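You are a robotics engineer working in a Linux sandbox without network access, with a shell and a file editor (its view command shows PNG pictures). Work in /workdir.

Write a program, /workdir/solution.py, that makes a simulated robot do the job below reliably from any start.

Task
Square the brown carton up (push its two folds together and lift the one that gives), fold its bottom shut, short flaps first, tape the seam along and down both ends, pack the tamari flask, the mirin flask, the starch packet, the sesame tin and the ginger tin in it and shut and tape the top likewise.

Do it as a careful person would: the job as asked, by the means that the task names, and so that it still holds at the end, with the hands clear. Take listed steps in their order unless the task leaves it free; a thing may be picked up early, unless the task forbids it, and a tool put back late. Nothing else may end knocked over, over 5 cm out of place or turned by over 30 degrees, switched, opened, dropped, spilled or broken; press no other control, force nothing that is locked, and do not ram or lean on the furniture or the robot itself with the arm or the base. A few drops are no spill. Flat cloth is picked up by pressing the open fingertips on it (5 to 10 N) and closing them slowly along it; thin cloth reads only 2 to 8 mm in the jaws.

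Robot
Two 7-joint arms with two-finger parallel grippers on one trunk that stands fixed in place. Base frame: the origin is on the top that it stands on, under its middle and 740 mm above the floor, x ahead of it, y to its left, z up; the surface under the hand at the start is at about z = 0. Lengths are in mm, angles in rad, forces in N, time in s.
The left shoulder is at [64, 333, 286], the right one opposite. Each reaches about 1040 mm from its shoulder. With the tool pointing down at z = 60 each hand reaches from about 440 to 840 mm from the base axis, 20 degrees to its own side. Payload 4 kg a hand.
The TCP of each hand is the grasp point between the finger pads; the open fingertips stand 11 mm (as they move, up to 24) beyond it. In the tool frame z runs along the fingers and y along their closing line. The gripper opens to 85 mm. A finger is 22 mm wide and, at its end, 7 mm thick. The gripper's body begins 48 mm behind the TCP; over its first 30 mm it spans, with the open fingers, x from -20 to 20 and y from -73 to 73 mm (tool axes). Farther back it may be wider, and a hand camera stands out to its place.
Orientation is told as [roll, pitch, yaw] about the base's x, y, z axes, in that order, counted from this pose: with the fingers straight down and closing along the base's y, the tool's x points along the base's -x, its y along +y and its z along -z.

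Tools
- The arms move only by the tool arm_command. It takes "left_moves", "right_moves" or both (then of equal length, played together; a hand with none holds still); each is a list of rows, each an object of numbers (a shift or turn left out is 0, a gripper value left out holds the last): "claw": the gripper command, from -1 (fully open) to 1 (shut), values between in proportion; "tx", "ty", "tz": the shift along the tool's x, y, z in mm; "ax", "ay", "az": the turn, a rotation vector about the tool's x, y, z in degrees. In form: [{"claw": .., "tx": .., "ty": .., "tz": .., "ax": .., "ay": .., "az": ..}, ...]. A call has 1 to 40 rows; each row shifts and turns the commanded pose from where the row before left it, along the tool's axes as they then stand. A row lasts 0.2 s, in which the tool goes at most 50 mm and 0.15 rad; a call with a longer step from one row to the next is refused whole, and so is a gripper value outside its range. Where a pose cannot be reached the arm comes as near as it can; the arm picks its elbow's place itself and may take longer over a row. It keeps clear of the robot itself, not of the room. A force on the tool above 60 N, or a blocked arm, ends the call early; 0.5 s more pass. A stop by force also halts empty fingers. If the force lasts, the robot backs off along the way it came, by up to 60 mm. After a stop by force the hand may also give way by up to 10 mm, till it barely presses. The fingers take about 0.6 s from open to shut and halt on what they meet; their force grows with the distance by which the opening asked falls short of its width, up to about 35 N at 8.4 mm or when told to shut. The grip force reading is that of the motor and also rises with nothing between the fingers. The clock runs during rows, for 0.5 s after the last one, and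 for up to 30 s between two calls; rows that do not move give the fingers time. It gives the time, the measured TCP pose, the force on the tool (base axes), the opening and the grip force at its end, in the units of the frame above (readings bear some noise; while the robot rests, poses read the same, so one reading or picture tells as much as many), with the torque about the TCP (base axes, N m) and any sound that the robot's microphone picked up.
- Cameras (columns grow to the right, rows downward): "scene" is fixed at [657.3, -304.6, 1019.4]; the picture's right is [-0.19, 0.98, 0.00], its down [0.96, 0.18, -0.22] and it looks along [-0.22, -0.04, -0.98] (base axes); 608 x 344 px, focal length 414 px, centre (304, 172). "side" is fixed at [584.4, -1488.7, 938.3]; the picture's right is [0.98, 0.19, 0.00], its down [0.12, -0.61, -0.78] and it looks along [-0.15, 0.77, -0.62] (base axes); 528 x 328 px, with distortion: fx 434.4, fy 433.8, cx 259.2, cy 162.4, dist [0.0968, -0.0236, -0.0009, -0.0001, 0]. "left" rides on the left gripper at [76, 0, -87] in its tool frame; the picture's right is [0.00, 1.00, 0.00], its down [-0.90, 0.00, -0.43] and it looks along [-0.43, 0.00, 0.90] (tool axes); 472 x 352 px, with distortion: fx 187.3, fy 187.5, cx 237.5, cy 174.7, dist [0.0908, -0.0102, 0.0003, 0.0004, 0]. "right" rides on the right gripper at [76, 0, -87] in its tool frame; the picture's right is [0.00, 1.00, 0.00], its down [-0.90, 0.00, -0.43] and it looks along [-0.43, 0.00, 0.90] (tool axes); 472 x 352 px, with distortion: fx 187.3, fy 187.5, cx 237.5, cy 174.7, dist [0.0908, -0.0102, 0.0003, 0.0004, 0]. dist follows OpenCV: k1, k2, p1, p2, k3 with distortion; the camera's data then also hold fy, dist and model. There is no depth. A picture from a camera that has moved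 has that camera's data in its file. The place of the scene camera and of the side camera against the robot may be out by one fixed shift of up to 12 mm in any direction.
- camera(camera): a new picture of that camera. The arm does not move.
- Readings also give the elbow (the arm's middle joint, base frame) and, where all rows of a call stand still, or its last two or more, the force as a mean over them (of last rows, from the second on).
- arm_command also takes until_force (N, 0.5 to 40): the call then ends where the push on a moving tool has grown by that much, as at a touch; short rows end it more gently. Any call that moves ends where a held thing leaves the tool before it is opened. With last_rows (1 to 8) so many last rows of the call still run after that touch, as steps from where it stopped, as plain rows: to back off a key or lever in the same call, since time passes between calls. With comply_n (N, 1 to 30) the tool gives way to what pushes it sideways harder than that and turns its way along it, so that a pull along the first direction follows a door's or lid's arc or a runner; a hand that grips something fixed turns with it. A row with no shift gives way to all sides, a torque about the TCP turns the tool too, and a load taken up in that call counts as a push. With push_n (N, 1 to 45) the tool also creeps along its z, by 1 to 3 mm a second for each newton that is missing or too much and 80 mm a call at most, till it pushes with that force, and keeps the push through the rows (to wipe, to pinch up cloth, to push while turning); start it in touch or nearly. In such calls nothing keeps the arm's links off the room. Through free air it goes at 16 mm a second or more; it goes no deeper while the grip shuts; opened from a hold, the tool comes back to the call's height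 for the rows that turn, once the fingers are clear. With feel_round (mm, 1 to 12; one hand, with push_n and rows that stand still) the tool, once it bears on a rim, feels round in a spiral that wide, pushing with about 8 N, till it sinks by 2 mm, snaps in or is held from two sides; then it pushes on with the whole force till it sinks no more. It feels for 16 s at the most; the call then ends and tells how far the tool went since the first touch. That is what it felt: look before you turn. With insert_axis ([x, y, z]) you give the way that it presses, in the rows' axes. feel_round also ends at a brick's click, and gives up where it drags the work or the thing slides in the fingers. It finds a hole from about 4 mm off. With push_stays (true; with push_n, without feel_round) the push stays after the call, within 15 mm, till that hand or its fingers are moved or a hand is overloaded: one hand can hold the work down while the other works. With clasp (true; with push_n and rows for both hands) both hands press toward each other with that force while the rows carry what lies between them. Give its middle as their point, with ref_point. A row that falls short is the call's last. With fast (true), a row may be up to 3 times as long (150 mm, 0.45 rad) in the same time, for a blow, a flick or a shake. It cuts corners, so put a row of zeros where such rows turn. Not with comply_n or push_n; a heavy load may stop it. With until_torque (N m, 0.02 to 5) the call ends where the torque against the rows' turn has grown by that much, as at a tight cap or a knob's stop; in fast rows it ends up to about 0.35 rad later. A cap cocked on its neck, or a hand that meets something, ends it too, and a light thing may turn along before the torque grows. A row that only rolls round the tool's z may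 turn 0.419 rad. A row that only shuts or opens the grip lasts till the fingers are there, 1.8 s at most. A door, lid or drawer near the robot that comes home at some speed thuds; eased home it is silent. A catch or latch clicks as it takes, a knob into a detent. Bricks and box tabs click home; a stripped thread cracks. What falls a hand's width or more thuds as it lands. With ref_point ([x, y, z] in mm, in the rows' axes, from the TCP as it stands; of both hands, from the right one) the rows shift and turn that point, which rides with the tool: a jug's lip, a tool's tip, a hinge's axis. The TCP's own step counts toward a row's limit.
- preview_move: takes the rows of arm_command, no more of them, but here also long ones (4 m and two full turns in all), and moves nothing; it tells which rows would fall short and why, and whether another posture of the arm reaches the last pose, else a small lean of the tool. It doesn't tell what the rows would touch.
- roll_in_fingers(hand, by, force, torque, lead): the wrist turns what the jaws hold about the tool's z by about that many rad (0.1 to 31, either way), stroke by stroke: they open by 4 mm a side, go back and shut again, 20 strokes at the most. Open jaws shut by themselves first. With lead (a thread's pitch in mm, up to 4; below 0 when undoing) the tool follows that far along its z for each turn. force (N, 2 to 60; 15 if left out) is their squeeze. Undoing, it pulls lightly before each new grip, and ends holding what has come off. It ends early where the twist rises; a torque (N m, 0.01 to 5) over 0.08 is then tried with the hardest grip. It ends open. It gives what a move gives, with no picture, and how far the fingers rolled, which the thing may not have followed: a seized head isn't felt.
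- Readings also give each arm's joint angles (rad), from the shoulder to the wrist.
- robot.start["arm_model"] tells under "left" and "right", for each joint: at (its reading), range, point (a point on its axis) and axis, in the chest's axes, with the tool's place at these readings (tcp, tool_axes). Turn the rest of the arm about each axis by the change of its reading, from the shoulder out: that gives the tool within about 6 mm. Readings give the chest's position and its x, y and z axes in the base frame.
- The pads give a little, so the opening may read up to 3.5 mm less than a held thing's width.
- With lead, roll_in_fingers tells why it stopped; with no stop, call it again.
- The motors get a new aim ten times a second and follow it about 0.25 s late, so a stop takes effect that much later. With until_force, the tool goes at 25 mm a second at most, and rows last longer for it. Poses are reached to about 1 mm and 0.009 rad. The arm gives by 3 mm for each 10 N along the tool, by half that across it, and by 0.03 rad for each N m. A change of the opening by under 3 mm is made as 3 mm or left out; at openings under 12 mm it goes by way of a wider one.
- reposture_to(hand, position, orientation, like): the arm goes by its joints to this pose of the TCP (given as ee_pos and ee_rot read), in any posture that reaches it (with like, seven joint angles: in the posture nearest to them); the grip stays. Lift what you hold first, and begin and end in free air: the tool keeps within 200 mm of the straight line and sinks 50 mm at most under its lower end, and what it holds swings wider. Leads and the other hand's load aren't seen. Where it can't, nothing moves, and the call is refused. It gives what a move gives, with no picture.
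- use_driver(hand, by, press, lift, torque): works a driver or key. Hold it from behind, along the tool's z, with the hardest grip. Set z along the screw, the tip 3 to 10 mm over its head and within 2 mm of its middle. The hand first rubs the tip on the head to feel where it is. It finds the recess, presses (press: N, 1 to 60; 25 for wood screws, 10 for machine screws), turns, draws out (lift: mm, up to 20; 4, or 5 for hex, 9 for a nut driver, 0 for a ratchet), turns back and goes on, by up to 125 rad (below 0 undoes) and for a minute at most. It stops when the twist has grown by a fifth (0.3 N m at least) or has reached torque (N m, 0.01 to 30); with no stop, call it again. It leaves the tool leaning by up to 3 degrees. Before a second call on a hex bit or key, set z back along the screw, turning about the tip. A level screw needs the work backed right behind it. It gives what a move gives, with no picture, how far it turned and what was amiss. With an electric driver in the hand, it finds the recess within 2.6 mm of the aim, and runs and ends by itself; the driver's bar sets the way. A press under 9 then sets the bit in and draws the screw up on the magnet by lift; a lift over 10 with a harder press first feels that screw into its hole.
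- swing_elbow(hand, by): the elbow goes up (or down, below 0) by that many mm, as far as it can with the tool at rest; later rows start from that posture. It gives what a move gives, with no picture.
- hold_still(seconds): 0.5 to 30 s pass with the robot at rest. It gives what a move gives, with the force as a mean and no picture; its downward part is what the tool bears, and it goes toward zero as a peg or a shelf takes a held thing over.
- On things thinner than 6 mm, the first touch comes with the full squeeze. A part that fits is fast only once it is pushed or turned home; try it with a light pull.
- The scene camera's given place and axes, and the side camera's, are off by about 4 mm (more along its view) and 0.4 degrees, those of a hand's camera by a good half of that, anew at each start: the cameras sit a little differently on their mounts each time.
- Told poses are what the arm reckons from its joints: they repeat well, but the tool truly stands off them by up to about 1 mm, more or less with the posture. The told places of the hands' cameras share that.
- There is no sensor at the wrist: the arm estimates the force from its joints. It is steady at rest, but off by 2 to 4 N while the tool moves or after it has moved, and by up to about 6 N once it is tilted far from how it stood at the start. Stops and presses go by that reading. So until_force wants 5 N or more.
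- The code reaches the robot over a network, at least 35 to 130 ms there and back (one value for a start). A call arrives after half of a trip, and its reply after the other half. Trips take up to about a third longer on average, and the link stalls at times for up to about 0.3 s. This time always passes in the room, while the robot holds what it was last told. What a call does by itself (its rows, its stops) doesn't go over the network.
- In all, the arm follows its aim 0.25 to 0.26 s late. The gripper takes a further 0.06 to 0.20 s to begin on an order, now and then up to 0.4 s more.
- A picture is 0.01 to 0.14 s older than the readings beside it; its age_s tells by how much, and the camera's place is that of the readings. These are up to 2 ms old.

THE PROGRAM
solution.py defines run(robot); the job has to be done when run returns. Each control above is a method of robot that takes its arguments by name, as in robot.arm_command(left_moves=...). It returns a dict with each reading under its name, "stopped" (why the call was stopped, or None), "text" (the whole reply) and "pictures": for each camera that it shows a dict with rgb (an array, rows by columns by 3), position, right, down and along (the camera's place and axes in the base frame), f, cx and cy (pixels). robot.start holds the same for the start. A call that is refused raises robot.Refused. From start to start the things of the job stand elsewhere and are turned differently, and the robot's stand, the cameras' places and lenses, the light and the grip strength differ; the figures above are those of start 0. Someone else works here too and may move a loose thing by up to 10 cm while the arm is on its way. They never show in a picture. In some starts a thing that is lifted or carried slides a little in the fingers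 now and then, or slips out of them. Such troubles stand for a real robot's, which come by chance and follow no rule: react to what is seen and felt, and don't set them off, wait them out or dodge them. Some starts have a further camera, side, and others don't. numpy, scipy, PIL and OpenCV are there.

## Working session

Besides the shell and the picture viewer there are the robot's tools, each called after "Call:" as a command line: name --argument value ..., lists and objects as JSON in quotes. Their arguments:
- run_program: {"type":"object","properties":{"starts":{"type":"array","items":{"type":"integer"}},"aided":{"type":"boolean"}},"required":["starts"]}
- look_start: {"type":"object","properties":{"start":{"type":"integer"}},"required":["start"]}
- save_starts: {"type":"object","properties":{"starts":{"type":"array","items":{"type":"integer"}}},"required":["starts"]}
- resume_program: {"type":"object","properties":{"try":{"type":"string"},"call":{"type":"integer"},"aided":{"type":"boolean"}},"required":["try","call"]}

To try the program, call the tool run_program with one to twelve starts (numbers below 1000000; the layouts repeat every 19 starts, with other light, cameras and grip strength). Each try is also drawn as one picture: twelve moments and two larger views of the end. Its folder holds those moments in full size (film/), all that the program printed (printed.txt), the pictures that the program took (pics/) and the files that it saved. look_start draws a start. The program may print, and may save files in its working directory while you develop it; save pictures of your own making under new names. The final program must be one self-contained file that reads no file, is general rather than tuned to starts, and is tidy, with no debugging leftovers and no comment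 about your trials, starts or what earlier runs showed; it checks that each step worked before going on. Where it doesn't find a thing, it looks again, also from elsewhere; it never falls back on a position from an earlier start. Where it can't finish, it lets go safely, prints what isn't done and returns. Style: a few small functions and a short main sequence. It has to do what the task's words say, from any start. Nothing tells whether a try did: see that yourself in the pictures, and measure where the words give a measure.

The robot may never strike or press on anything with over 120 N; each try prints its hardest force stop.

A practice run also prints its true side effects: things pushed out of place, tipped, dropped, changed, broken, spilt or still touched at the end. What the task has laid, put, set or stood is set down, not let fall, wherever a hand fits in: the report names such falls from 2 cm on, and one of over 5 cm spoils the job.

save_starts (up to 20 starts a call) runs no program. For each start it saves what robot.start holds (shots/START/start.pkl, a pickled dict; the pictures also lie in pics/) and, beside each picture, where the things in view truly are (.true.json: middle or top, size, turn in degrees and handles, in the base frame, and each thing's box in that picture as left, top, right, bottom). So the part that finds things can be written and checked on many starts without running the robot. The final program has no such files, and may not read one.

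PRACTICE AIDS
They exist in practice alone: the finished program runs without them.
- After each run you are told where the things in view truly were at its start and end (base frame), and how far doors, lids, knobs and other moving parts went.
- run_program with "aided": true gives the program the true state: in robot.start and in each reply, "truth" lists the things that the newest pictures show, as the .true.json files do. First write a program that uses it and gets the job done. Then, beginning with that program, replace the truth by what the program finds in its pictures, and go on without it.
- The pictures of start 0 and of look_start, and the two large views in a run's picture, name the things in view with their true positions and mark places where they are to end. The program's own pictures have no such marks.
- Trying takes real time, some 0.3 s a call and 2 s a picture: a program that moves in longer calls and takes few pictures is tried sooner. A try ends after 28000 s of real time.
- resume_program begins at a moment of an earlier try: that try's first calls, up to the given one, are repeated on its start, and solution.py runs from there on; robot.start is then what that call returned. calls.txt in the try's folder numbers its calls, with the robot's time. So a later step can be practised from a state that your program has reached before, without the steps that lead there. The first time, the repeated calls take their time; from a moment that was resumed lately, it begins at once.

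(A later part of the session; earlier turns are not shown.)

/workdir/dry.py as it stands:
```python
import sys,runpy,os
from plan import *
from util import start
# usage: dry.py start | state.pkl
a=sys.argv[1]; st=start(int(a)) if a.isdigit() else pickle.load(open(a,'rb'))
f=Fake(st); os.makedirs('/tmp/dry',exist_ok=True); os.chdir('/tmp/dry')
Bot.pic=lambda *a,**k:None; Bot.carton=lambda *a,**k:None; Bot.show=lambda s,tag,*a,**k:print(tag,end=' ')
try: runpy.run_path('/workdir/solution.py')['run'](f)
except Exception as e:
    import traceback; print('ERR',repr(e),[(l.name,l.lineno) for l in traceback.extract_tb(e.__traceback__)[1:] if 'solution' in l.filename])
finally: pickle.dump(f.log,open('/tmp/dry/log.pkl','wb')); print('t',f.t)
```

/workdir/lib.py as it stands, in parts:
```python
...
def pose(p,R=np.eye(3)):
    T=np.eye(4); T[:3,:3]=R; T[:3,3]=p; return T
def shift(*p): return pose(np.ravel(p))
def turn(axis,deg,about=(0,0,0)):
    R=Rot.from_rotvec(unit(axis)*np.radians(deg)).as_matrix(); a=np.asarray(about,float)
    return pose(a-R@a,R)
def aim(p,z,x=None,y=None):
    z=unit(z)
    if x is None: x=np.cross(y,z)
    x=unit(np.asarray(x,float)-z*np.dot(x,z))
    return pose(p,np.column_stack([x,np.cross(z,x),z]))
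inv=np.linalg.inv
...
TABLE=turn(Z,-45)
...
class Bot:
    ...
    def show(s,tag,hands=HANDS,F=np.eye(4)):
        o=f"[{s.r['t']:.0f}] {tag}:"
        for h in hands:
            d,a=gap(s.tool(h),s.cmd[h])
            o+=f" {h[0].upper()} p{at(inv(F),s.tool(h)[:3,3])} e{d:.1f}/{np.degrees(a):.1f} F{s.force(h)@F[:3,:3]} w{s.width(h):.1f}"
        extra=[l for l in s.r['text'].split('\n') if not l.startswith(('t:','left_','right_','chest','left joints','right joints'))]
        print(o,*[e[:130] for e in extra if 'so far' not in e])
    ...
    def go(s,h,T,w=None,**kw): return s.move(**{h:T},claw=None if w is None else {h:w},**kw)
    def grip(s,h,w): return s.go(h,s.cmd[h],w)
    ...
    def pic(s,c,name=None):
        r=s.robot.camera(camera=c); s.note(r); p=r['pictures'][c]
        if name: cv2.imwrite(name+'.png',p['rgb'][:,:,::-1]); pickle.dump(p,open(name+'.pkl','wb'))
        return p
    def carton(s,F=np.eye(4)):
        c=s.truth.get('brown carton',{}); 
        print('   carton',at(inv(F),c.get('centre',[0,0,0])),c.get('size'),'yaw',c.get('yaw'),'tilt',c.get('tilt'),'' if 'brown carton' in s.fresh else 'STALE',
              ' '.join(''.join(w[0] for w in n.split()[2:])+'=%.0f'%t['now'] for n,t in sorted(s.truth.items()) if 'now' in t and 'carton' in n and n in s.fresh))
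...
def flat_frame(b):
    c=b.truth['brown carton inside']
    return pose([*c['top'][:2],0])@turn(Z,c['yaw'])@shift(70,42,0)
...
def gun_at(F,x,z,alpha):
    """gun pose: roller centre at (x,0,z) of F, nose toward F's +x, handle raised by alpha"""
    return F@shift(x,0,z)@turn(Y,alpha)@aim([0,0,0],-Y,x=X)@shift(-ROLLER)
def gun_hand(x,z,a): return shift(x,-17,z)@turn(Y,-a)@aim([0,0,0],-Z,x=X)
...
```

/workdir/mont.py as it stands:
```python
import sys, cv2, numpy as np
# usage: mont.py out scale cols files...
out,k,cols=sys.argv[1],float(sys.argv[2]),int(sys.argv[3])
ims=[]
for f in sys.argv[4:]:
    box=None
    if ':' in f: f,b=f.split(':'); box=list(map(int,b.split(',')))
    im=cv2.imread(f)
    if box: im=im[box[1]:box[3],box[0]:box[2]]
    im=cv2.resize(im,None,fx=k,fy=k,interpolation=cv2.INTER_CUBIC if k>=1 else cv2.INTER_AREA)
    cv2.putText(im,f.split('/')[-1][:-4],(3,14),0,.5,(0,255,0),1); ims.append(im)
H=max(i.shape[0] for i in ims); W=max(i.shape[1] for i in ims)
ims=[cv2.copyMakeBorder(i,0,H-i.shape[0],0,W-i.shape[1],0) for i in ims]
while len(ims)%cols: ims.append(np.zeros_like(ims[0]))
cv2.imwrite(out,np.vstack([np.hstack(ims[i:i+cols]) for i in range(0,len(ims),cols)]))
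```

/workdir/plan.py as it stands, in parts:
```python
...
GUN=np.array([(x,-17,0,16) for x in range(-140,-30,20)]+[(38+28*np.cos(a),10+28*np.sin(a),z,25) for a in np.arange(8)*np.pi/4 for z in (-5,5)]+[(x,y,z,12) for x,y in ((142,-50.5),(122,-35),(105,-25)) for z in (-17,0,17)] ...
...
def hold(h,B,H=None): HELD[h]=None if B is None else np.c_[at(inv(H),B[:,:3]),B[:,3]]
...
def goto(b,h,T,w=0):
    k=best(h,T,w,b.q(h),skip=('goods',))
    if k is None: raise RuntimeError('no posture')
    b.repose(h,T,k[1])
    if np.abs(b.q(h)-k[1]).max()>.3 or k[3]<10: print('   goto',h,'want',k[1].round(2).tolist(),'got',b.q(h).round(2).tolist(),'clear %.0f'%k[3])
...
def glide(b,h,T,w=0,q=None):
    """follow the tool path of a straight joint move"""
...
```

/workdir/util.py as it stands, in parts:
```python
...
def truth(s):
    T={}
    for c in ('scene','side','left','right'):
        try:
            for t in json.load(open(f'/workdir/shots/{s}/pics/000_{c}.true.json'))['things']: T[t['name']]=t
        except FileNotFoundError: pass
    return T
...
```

Call:
resume_program --try "014_start1" --call 10 --aided true

```text
start 1: the program ran to its end; ended at 54 s after 13 calls; force stops 0; side effects: tape gun is still touched; picture: runs/024_start1/film.png
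truly, at the start (base frame, mm): brown carton middle [427.0, -583.0, 2.0], turned -30.0 degrees; tamari flask middle [279.0, -423.0, 17.0], turned 156.0 degrees; brown carton inside top [406.0, -619.0, 74.0], turned -30.0 degrees; mirin flask middle [372.0, -335.0, 17.0], turned 154.0 degrees; starch packet middle [532.0, -375.0, 18.0], turned -147.0 degrees; sesame tin middle [458.0, -278.0, 19.0], turned -152.0 degrees; ginger tin middle [243.0, -510.0, 20.0], turned 68.0 degrees; brown carton left bottom flap middle [361.0, -636.0, 8.0], turned to 0.0 degrees (shut 90.0, open 0.0); brown carton left wall middle [402.0, -568.0, 8.0], turned to 2.0 degrees (shut 90.0, open 0.0); brown carton front bottom flap middle [385.0, -655.0, 2.0], turned to 0.0 degrees (shut 90.0, open 0.0); brown carton back bottom flap middle [505.0, -726.0, 11.0], turned to 0.0 degrees (shut 90.0, open 0.0); brown carton back wall middle [548.0, -654.0, 11.0], turned to 178.0 degrees (shut 90.0, open 0.0); brown carton left top flap middle [442.0, -499.0, 8.0], turned to 0.0 degrees (shut 90.0, open 0.0); brown carton front top flap middle [470.0, -511.0, 2.0], turned to 0.0 degrees (shut 90.0, open 0.0); brown carton back top flap middle [591.0, -582.0, 11.0], turned to 0.0 degrees (shut 90.0, open 0.0); red tape gun middle [701.0, -727.0, 29.0], turned 45.0 degrees
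truly, at the end (base frame, mm): brown carton middle [428.0, -583.0, 2.0], turned -30.0 degrees; tamari flask middle [279.0, -423.0, 17.0], turned 156.0 degrees; brown carton inside top [406.0, -619.0, 74.0], turned -30.0 degrees; mirin flask middle [372.0, -335.0, 17.0], turned 154.0 degrees; starch packet middle [532.0, -375.0, 18.0], turned -147.0 degrees; sesame tin middle [458.0, -278.0, 19.0], turned -152.0 degrees; ginger tin middle [243.0, -510.0, 20.0], turned 68.0 degrees; red tape gun middle [499.0, -718.0, 140.0], turned 61.0 degrees; brown carton back bottom flap middle [506.0, -726.0, 11.0], turned to 0.0 degrees (shut 90.0, open 0.0); brown carton back wall middle [548.0, -653.0, 11.0], turned to 178.0 degrees (shut 90.0, open 0.0); brown carton front bottom flap middle [385.0, -655.0, 2.0], turned to 0.0 degrees (shut 90.0, open 0.0); brown carton left bottom flap middle [361.0, -636.0, 8.0], turned to 0.0 degrees (shut 90.0, open 0.0); brown carton back top flap middle [591.0, -581.0, 11.0], turned to 0.0 degrees (shut 90.0, open 0.0); brown carton left wall middle [402.0, -567.0, 8.0], turned to 2.0 degrees (shut 90.0, open 0.0); brown carton front top flap middle [470.0, -510.0, 2.0], turned to 0.0 degrees (shut 90.0, open 0.0); brown carton left top flap middle [442.0, -498.0, 8.0], turned to 0.0 degrees (shut 90.0, open 0.0)
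truly, parts that move: brown carton left bottom flap turns from 90 (shut) to 0 (open) degrees: 0 at the start, 0 to 0 on the way, 0 at the end; brown carton left wall turns from 90 (shut) to 0 (open) degrees: 2 at the start, 2 to 2 on the way, 2 at the end; brown carton front bottom flap turns from 90 (shut) to 0 (open) degrees: 0 at the start, 0 to 0 on the way, 0 at the end; brown carton back bottom flap turns from 90 (shut) to 0 (open) degrees: 0 at the start, 0 to 0 on the way, 0 at the end; brown carton back wall turns from 90 (shut) to 0 (open) degrees: 178 at the start, 178 to 178 on the way, 178 at the end; brown carton left top flap turns from 90 (shut) to 0 (open) degrees: 0 at the start, 0 to 0 on the way, 0 at the end; brown carton front top flap turns from 90 (shut) to 0 (open) degrees: 0 at the start, 0 to 0 on the way, 0 at the end; brown carton back top flap turns from 90 (shut) to 0 (open) degrees: 0 at the start, 0 to 0 on the way, 0 at the end
in hand [-55.3   0.3  -3.6] angle 38.7 d [ 72.9 -17.7  58.3]
[31] free: R p[ 87.9   3.7 227.9] e0.8/0.0 F[-0.5 -2.8 -5.1] w22.0
[35] press: R p[ 87.2   4.8 196.7] e5.4/1.1 F[ 0.5 -1.2  5.9] w22.0
[39] pull: R p[ 27.3   4.6 196.7] e5.3/1.1 F[ 1.9 -1.5  3.4] w22.0
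[42] a100: R p[ 27.6   3.9 228.5] e0.4/0.2 F[-0.9 -2.9 -6.2] w22.0
   carton [   0.3 -129.8  -11. ] [200.0, 96.0, 4.0] yaw -30.0 tilt 0  bbf=0 btf=0 bw=178 fbf=0 ftf=0 lbf=0 ltf=0 lw=2
[44] free: R p[160.7   3.6 181.5] e0.9/0.1 F[ 0.  -3.  -6.1] w22.0
[48] press: R p[161.4   4.3 148.2] e3.0/1.7 F[ 2.5 -1.8  1.9] w22.0
[51] pull: R p[101.7   4.7 148.2] e3.2/1.4 F[ 4.1 -2.3  0.5] w22.3
[54] a125: R p[ 99.4   4.  181.9] e1.4/0.3 F[ 0.1 -3.2 -7.1] w22.0
   carton [  -0.2 -128.9  -11. ] [200.0, 96.0, 4.0] yaw -30.0 tilt 0  bbf=0 btf=0 bw=178 fbf=0 ftf=0 lbf=0 ltf=0 lw=2
```

```bash
cd /workdir; python mont.py v/c1.png 3 4 runs/024_start1/{a100,a125}.png:200,130,370,300
```

```text
(no output)
```

View /workdir/v/c1.png

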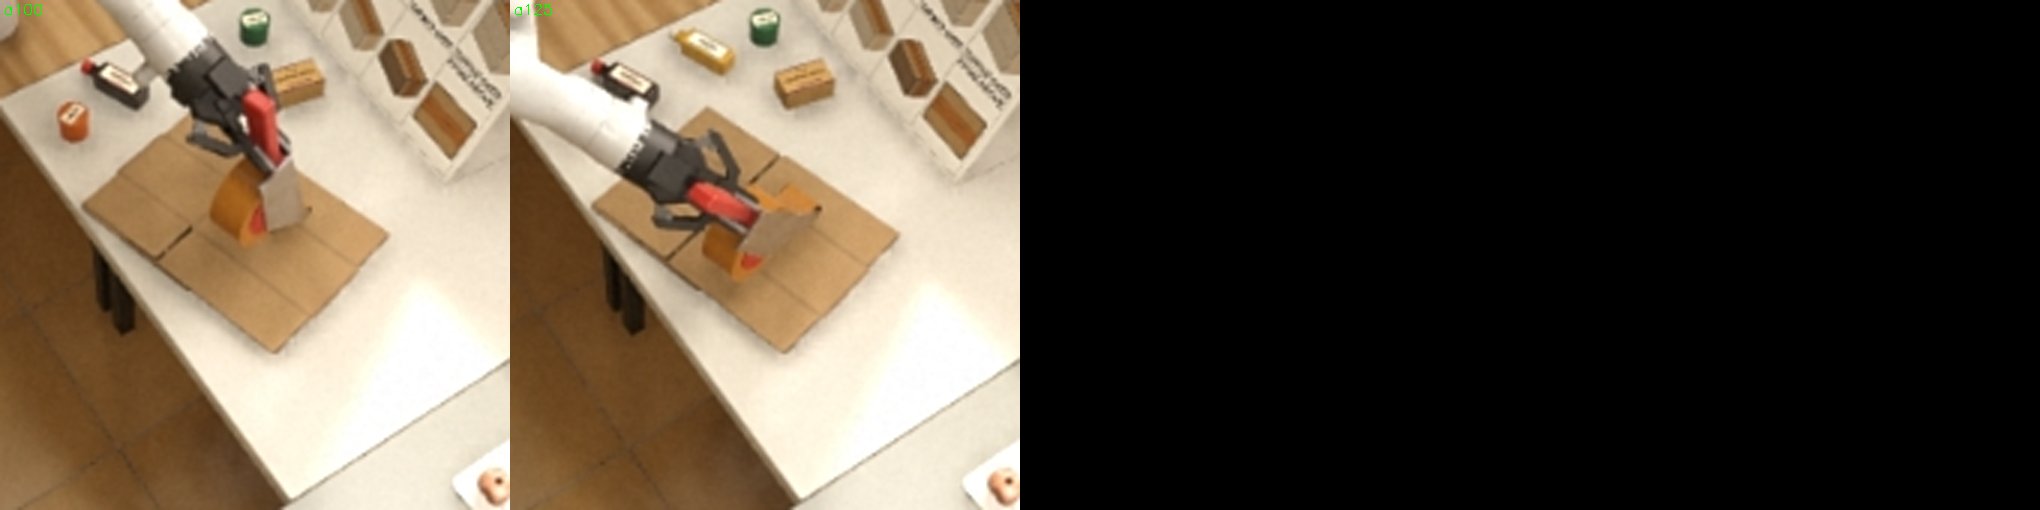

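```bash
cd /workdir; ls runs/024_start1/film; cat runs/024_start1/calls.txt | tail -8; python mont.py v/c1.png 9 2 runs/024_start1/a125.png:245,175,330,235
```

```text
00_19s.png
01_28s.png
02_28s.png
03_35s.png
04_35s.png
05_42s.png
06_42s.png
07_48s.png
08_48s.png
09_54s.png
10_54s.png
11_54s.png
16 38.8 s arm_command
17 41.6 s arm_command
18 41.7 s camera
19 43.6 s arm_command
20 47.8 s arm_command
21 51.4 s arm_command
22 54.2 s arm_command
23 54.2 s camera
```

View /workdir/v/c1.png

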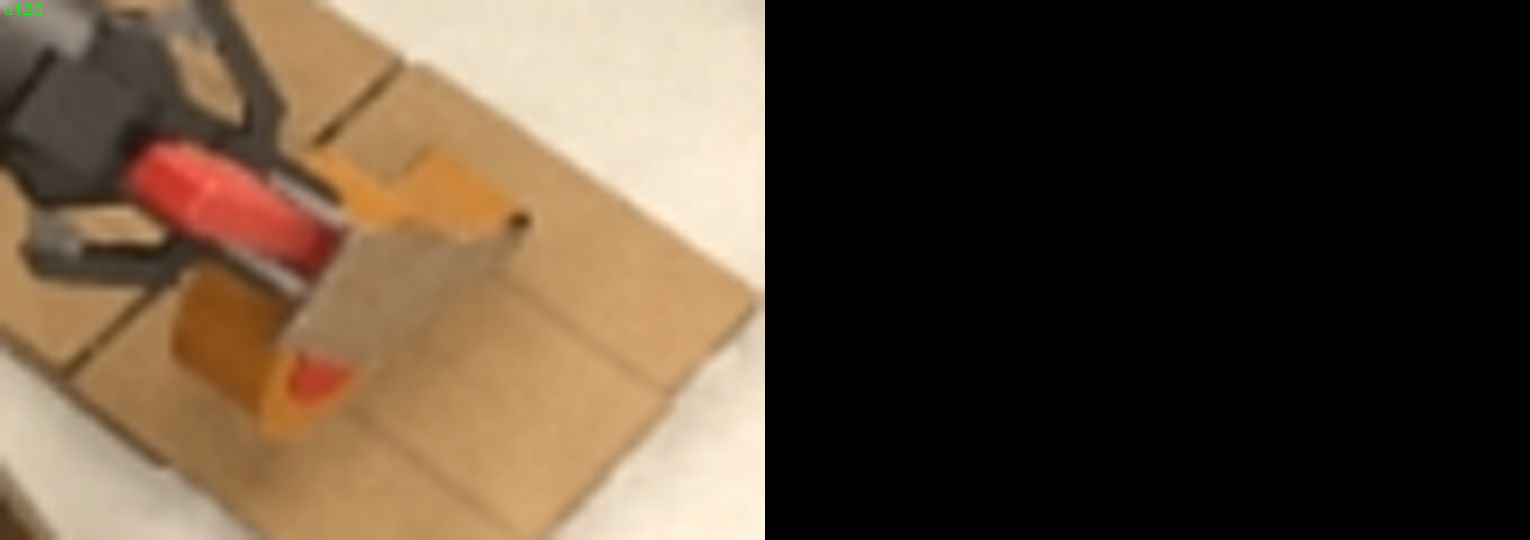

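View /workdir/runs/024_start1/film.png

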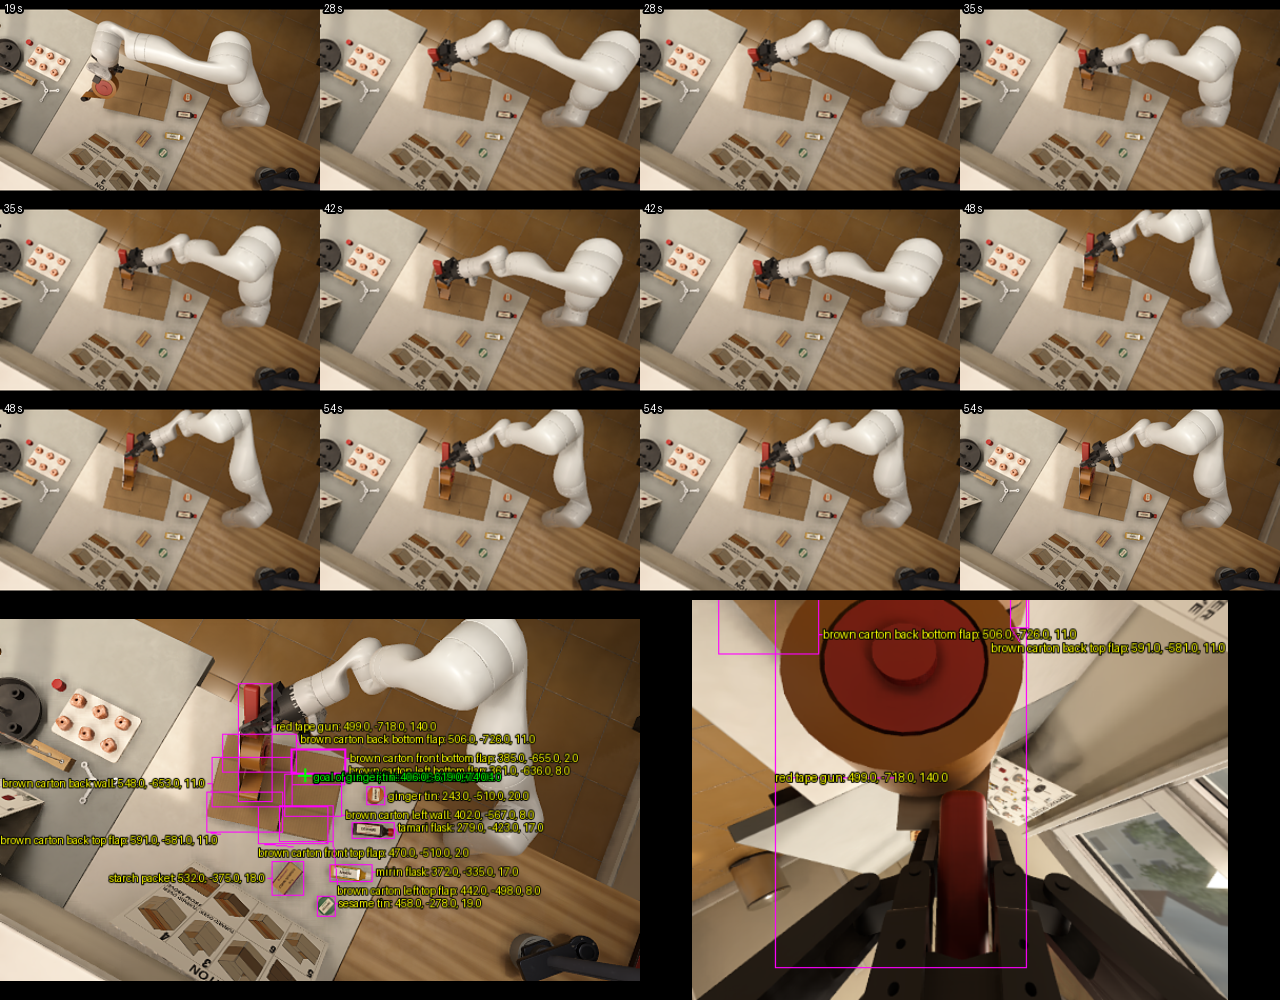

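```bash
cd /workdir; cat > solution.py <<'E'
import sys; sys.path.insert(0,'/workdir')
from plan import *
def run(robot):
    b=Bot(robot)
    H=gun_hand(-55,-3.5,39)
    C=TABLE@shift(781.5,-92,0)@turn(Z,15); hold('right',GUN,H)
    F=C@shift(60,0,13)@turn(Z,-90)
    def g(x,z,a,**kw): b.go('right',gun_at(F,x,z,a)@H,**kw)
    def st(tag,pic=True):
        b.show(tag,['right'],F)
        if pic: b.pic('side',tag); b.pic('scene',tag+'s'); b.carton(F)
    g(60,120,125); st('away')
    for a in (138,):
        g(75,40,a,wait=3); st('free',0)
        g(75,3,a,step=4,wait=8); st('press',1)
        g(75,3,110,step=8,wait=3); st(f'tilt',0)
        g(0,3,110,step=5,wait=3); st(f'pull',0)
        g(0,70,110,step=5,wait=3); st(f'a{a}')
E
python dry.py runs/023_start1/start.state 2>&1| tr '\n' ' ' | cut -c1-600
```

```text
   ! 0 r.joint 12 [-2.0, 1.24, -1.59, 1.62, 0.79, 0.61, 2.94] away    ! 1 r.joint 4 [-2.0, 1.69, -1.72, 1.48, 0.96, 0.79, 3.02]; r.table 25 free    ! 2 r.table -12; r.joint 3 [-2.0, 1.7, -1.71, 1.48, 0.96, 0.78, 3.02] press    ! 3 r.table -9; r.joint 6 [-2.0, 1.76, -1.73, 1.51, 1.08, 0.78, 2.99] tilt pull a138 t 20.399999999999967 
```

Call:
resume_program --try "024_start1" --call 22 --aided true

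```text
start 1: the program ran to its end; ended at 74 s after 12 calls; force stops 0; side effects: tape gun is still touched; picture: runs/025_start1/film.png
truly, at the start (base frame, mm): brown carton middle [427.0, -583.0, 2.0], turned -30.0 degrees; tamari flask middle [279.0, -423.0, 17.0], turned 156.0 degrees; brown carton inside top [406.0, -619.0, 74.0], turned -30.0 degrees; mirin flask middle [372.0, -335.0, 17.0], turned 154.0 degrees; starch packet middle [532.0, -375.0, 18.0], turned -147.0 degrees; sesame tin middle [458.0, -278.0, 19.0], turned -152.0 degrees; ginger tin middle [243.0, -510.0, 20.0], turned 68.0 degrees; brown carton left bottom flap middle [361.0, -636.0, 8.0], turned to 0.0 degrees (shut 90.0, open 0.0); brown carton left wall middle [402.0, -568.0, 8.0], turned to 2.0 degrees (shut 90.0, open 0.0); brown carton front bottom flap middle [385.0, -655.0, 2.0], turned to 0.0 degrees (shut 90.0, open 0.0); brown carton back bottom flap middle [505.0, -726.0, 11.0], turned to 0.0 degrees (shut 90.0, open 0.0); brown carton back wall middle [548.0, -654.0, 11.0], turned to 178.0 degrees (shut 90.0, open 0.0); brown carton left top flap middle [442.0, -499.0, 8.0], turned to 0.0 degrees (shut 90.0, open 0.0); brown carton front top flap middle [470.0, -511.0, 2.0], turned to 0.0 degrees (shut 90.0, open 0.0); brown carton back top flap middle [591.0, -582.0, 11.0], turned to 0.0 degrees (shut 90.0, open 0.0); red tape gun middle [701.0, -727.0, 29.0], turned 45.0 degrees
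truly, at the end (base frame, mm): brown carton middle [428.0, -583.0, 2.0], turned -30.0 degrees; tamari flask middle [279.0, -423.0, 17.0], turned 156.0 degrees; brown carton inside top [406.0, -619.0, 74.0], turned -30.0 degrees; mirin flask middle [372.0, -335.0, 17.0], turned 154.0 degrees; starch packet middle [532.0, -375.0, 18.0], turned -147.0 degrees; sesame tin middle [458.0, -278.0, 19.0], turned -152.0 degrees; ginger tin middle [243.0, -510.0, 20.0], turned 68.0 degrees; red tape gun middle [491.0, -730.0, 199.0], turned 65.0 degrees; brown carton back bottom flap middle [506.0, -726.0, 10.0], turned to 0.4 degrees (shut 90.0, open 0.0); brown carton back wall middle [548.0, -653.0, 11.0], turned to 178.0 degrees (shut 90.0, open 0.0); brown carton front bottom flap middle [385.0, -655.0, 2.0], turned to 0.0 degrees (shut 90.0, open 0.0); brown carton left bottom flap middle [361.0, -636.0, 8.0], turned to 0.0 degrees (shut 90.0, open 0.0); brown carton back top flap middle [591.0, -581.0, 11.0], turned to 0.0 degrees (shut 90.0, open 0.0); brown carton left wall middle [402.0, -567.0, 8.0], turned to 2.0 degrees (shut 90.0, open 0.0); brown carton front top flap middle [470.0, -510.0, 2.0], turned to 0.0 degrees (shut 90.0, open 0.0); brown carton left top flap middle [442.0, -498.0, 8.0], turned to 0.0 degrees (shut 90.0, open 0.0)
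truly, parts that move: brown carton left bottom flap turns from 90 (shut) to 0 (open) degrees: 0 at the start, 0 to 0 on the way, 0 at the end; brown carton left wall turns from 90 (shut) to 0 (open) degrees: 2 at the start, 2 to 2 on the way, 2 at the end; brown carton front bottom flap turns from 90 (shut) to 0 (open) degrees: 0 at the start, 0 to 0 on the way, 0 at the end; brown carton back bottom flap turns from 90 (shut) to 0 (open) degrees: 0 at the start, 0 to 0.4 on the way, 0.4 at the end; brown carton back wall turns from 90 (shut) to 0 (open) degrees: 178 at the start, 178 to 178 on the way, 178 at the end; brown carton left top flap turns from 90 (shut) to 0 (open) degrees: 0 at the start, 0 to 0 on the way, 0 at the end; brown carton front top flap turns from 90 (shut) to 0 (open) degrees: 0 at the start, 0 to 0 on the way, 0 at the end; brown carton back top flap turns from 90 (shut) to 0 (open) degrees: 0 at the start, 0 to 0 on the way, 0 at the end
[56] away: R p[201.    2.8 262.6] e1.0/0.2 F[ 0.1 -1.7 -5.3] w22.0
   carton [  -0.2 -128.9  -11. ] [200.0, 96.0, 4.0] yaw -30.0 tilt 0  bbf=0 btf=0 bw=178 fbf=0 ftf=0 lbf=0 ltf=0 lw=2
[57] free: R p[244.4   3.2 147.7] e1.0/0.2 F[ 0.2 -2.8 -6.3] w22.0
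[62] press: R p[246.1   4.6 120.2] e10.6/0.9 F[ 1.6 -4.7  8.3] w22.0
   carton [  -0.2 -128.9  -11. ] [200.0, 96.0, 4.0] yaw -30.0 tilt 0  bbf=0 btf=0 bw=178 fbf=0 ftf=0 lbf=0 ltf=0 lw=2
[66] tilt: R p[173.6   3.4 178.5] e1.9/1.4 F[-0.2 -1.2 -2.7] w22.3
[70] pull: R p[ 99.2   4.3 179.3] e2.8/1.0 F[ 3.8 -1.8  1.5] w22.3
[74] a138: R p[ 98.8   5.2 243.9] e1.7/0.3 F[ 0.3 -2.5 -6.9] w22.0
   carton [  -0.2 -128.9  -11. ] [200.0, 96.0, 4.0] yaw -30.0 tilt 0  bbf=0 btf=0 bw=178 fbf=0 ftf=0 lbf=0 ltf=0 lw=2
```

```bash
cd /workdir; python mont.py v/c1.png 3.5 3 runs/025_start1/{away,press,a138}.png:200,150,350,280 runs/025_start1/{aways,presss,a138s}.png:180,70,330,200
```

```text
(no output)
```

View /workdir/v/c1.png

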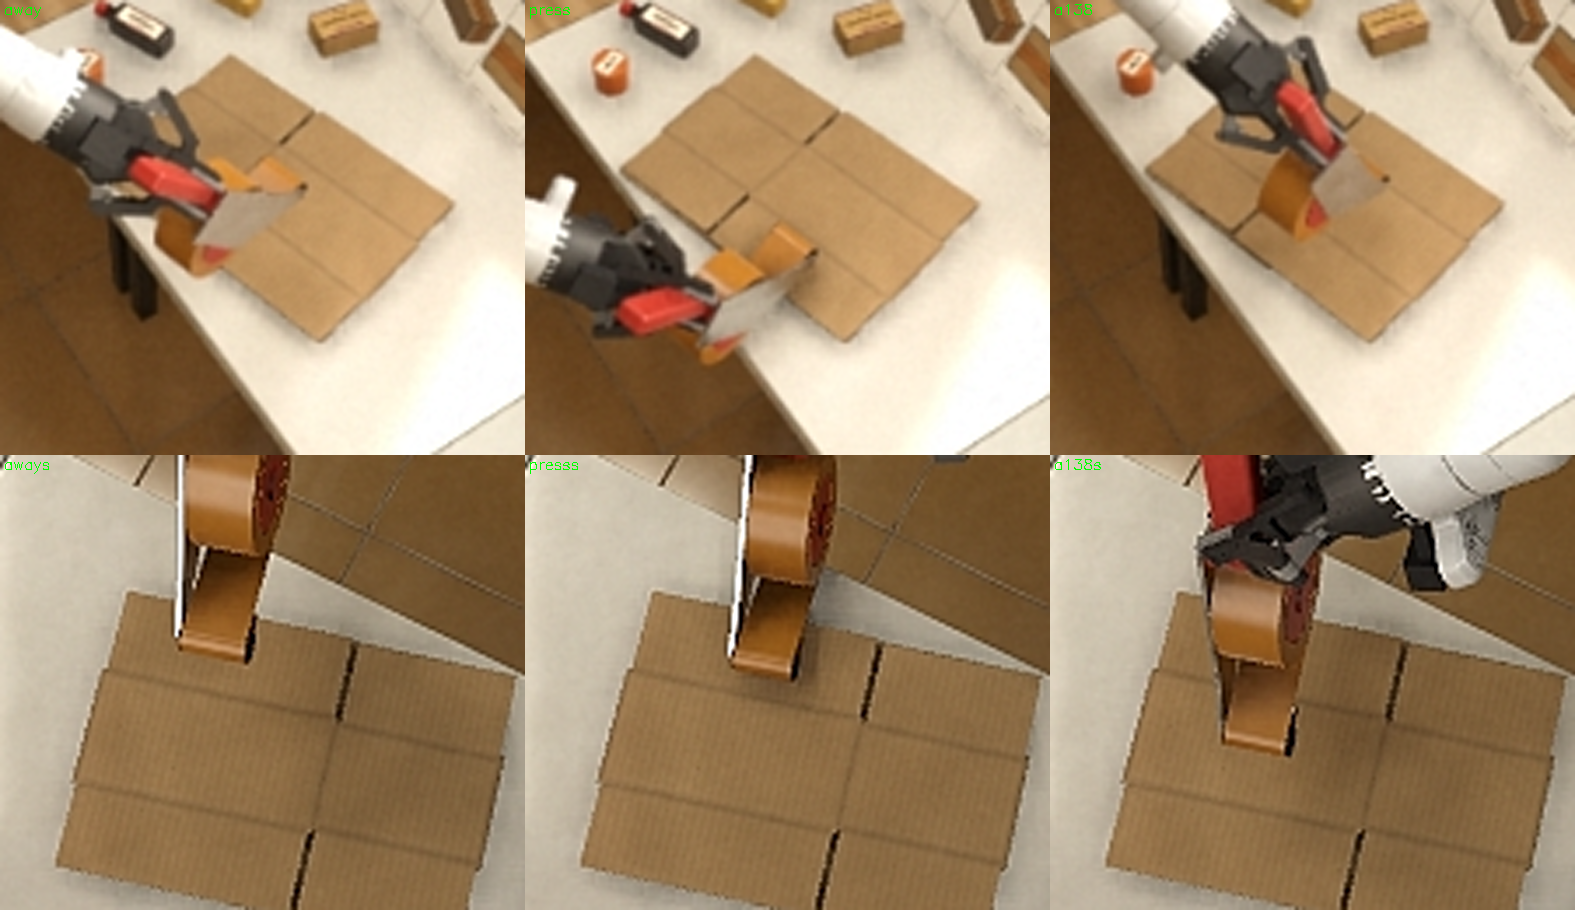

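```bash
cd /workdir; cat runs/008_start7/solution.py; cat runs/009_start7/solution.py; cut -c1-220 runs/009_start7/printed.txt | head -12; python -c "
from util import *
from lib import *
for s in range(19):
    t=truth(s)
    c=t['brown carton inside']; C=inv(TABLE)@pose([*c['top'][:2],0])@turn(Z,c['yaw'])@shift(70,42,0)
    print(s,C[:2,3],c['yaw']+45,end=' | ')
"
```

```text
import sys; sys.path.insert(0,'/workdir')
from lib import *
def run(robot):
    b=Bot(robot); C=flat_frame(b)
    T=C@aim([0,0,13+11],-Z,x=X)
    b.to('right',shift(0,0,120)@T); b.pic('right','a'); b.carton(TABLE)
    b.go('right',shift(0,0,12)@T); b.show('above',['right'],TABLE)
    for dz in (2,0,-2,-4):
        b.go('right',shift(0,0,dz)@T,wait=2); b.show(f'dz{dz}',['right'],TABLE)
    b.go('right',C@shift(0,-110,0)@inv(C)@b.cmd['right'],step=10); b.show('dragged',['right'],TABLE)
    b.go('right',shift(0,0,120)@b.cmd['right']); b.pic('right','b'); b.carton(TABLE)
    C=flat_frame(b)
    T=C@aim([0,-118-11-30,60],[0,1,-.45],x=X)
    b.to('right',T); b.pic('right','c')
    T=C@aim([0,-118-11-30,20],[0,1,-.45],x=Z)
    b.to('right',T); b.pic('right','d')
    T=C@aim([0,-118-11-30,-60],[0,1,.3],x=Z)
    b.to('right',T); b.pic('right','e')
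import sys; sys.path.insert(0,'/workdir')
from lib import *
def run(robot):
    b=Bot(robot); b.pic('right'); C=flat_frame(b)
    T=C@aim([0,-118+15,7],[0,1,-.1],x=X)
    b.go('right',T@shift(0,0,-50),50); b.go('right',T,step=15); b.show('at',['right'],TABLE)
    b.grip('right',0); b.show('shut',['right'],TABLE); b.pic('right','a'); b.carton(TABLE)
    T=C@aim([0,-118+15,7],[0,1,0],x=X)
    b.go('right',shift(0,0,150)@T,step=15,wait=3); b.show('up',['right'],TABLE); b.pic('right','b'); b.pic('side','c'); b.carton(TABLE)
    b.go('right',b.cmd['right'],wait=20);b.show('up',['right'],TABLE); b.pic('side'); b.carton(TABLE)
[23] at: R p[ 779.1 -281.3    7.1] e0.3/0.3 F[-0.8 -1.6 -1.7] w50.2  
[25] shut: R p[ 779.2 -281.     9.1] e2.1/0.2 F[-1.1 -0.9  2.2] w9.9  
   carton [ 707.8 -178.9    2. ] [200.0, 96.0, 4.0] yaw -44.0 tilt 0  bbf=-0 btf=0 bw=178 fbf=5 ftf=0 lbf=-4 lw=2 rbf=-0 rw=2
[28] up: R p[ 778.7 -280.9  157.3] e0.4/0.1 F[-0.8 -1.4 -2.6] w9.6  
   carton [ 707.1 -178.2  158. ] [200.0, 96.0, 4.0] yaw -44.0 tilt 4  bbf=-0 btf=0 bw=178 fbf=4 ftf=0 lbf=-4 lw=2 rbf=-0 rw=2
[33] up: R p[ 778.7 -280.9  157.3] e0.4/0.1 F[-0.8 -1.4 -2.5] w9.6  
   carton [ 707.1 -178.2  158. ] [200.0, 96.0, 4.0] yaw -44.0 tilt 4  bbf=0 btf=0 bw=178 fbf=4 ftf=0 lbf=-4 lw=2 rbf=-0 rw=2
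0 [774.4  19.5] -12.0 | 1 [781.5 -91.9] 15.0 | 2 [ 899.9 -149.8] 4.0 | 3 [722.9 -65.7] -8.0 | 4 [ 775.2 -104. ] -28.0 | 5 [775.  -84.6] 0.0 | 6 [733.    9.8] 86.0 | 7 [775.  -84.6] 0.0 | 8 [ 899.6 -103.9] 15.0 | 9 [706.6  30. ] 6.0 | 10 [906.  -96.6] 19.0 | 11 [874.7 -83.9] 0.0 | 12 [ 817.6 -119.2] 6.0 | 13 [793.2 -95.7] 8.0 | 14 [775.  -84.6] 0.0 | 15 [884.5 -47.9] 11.0 | 16 [ 793.7 -123.3] -14.0 | 17 [823.8 -79.8] -3.0 | 18 [ 811.4 -126.7] -7.0 | 
```

```bash
cd /workdir; cat > solution.py <<'E'
import sys; sys.path.insert(0,'/workdir')
from plan import *
def run(robot):
    b=Bot(robot); C=flat_frame(b); R='right'
    def st(tag,cam='side'): b.show(tag,[R],TABLE); b.pic(cam,tag); b.carton(TABLE)
    T=C@aim([0,0,13+11],-Z,x=X)
    goto(b,R,shift(0,0,120)@T); b.go(R,shift(0,0,12)@T); b.go(R,shift(0,0,-3)@T,wait=2)
    C2=TABLE@shift(725,-195,0)@turn(Z,-8)
    b.go(R,C2@inv(C)@b.cmd[R],step=10); b.go(R,shift(0,0,150)@b.cmd[R]); b.pic(R); b.carton(TABLE)
    C=flat_frame(b) if b.real else C2
    T=C@aim([0,-120+12,8],[0,1,0],x=X)
    glide(b,R,shift(0,0,100)@T@shift(0,0,-50)); b.go(R,T@shift(0,0,-50),50); b.go(R,T,step=15); b.grip(R,0); st('shut')
    def bend(a): return C@turn(X,-a,[0,-48,7])@inv(C)@T
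    a0=0
    for a in (20,45,75):
        b.go(R,[bend(x) for x in np.arange(a0+5,a+1,5)],wait=2); st(f'b{a}'); a0=a
    b.grip(R,30); st('open')
    b.go(R,b.cmd[R]@shift(0,0,-100)); st('free')
    b.go(R,b.cmd[R],wait=30); st('later')
E
python dry.py 3 2>&1| tr '\n' ' ' | cut -c1-900
```

```text
ERR KeyError('brown carton inside') [('run', 4)] t 0 
```

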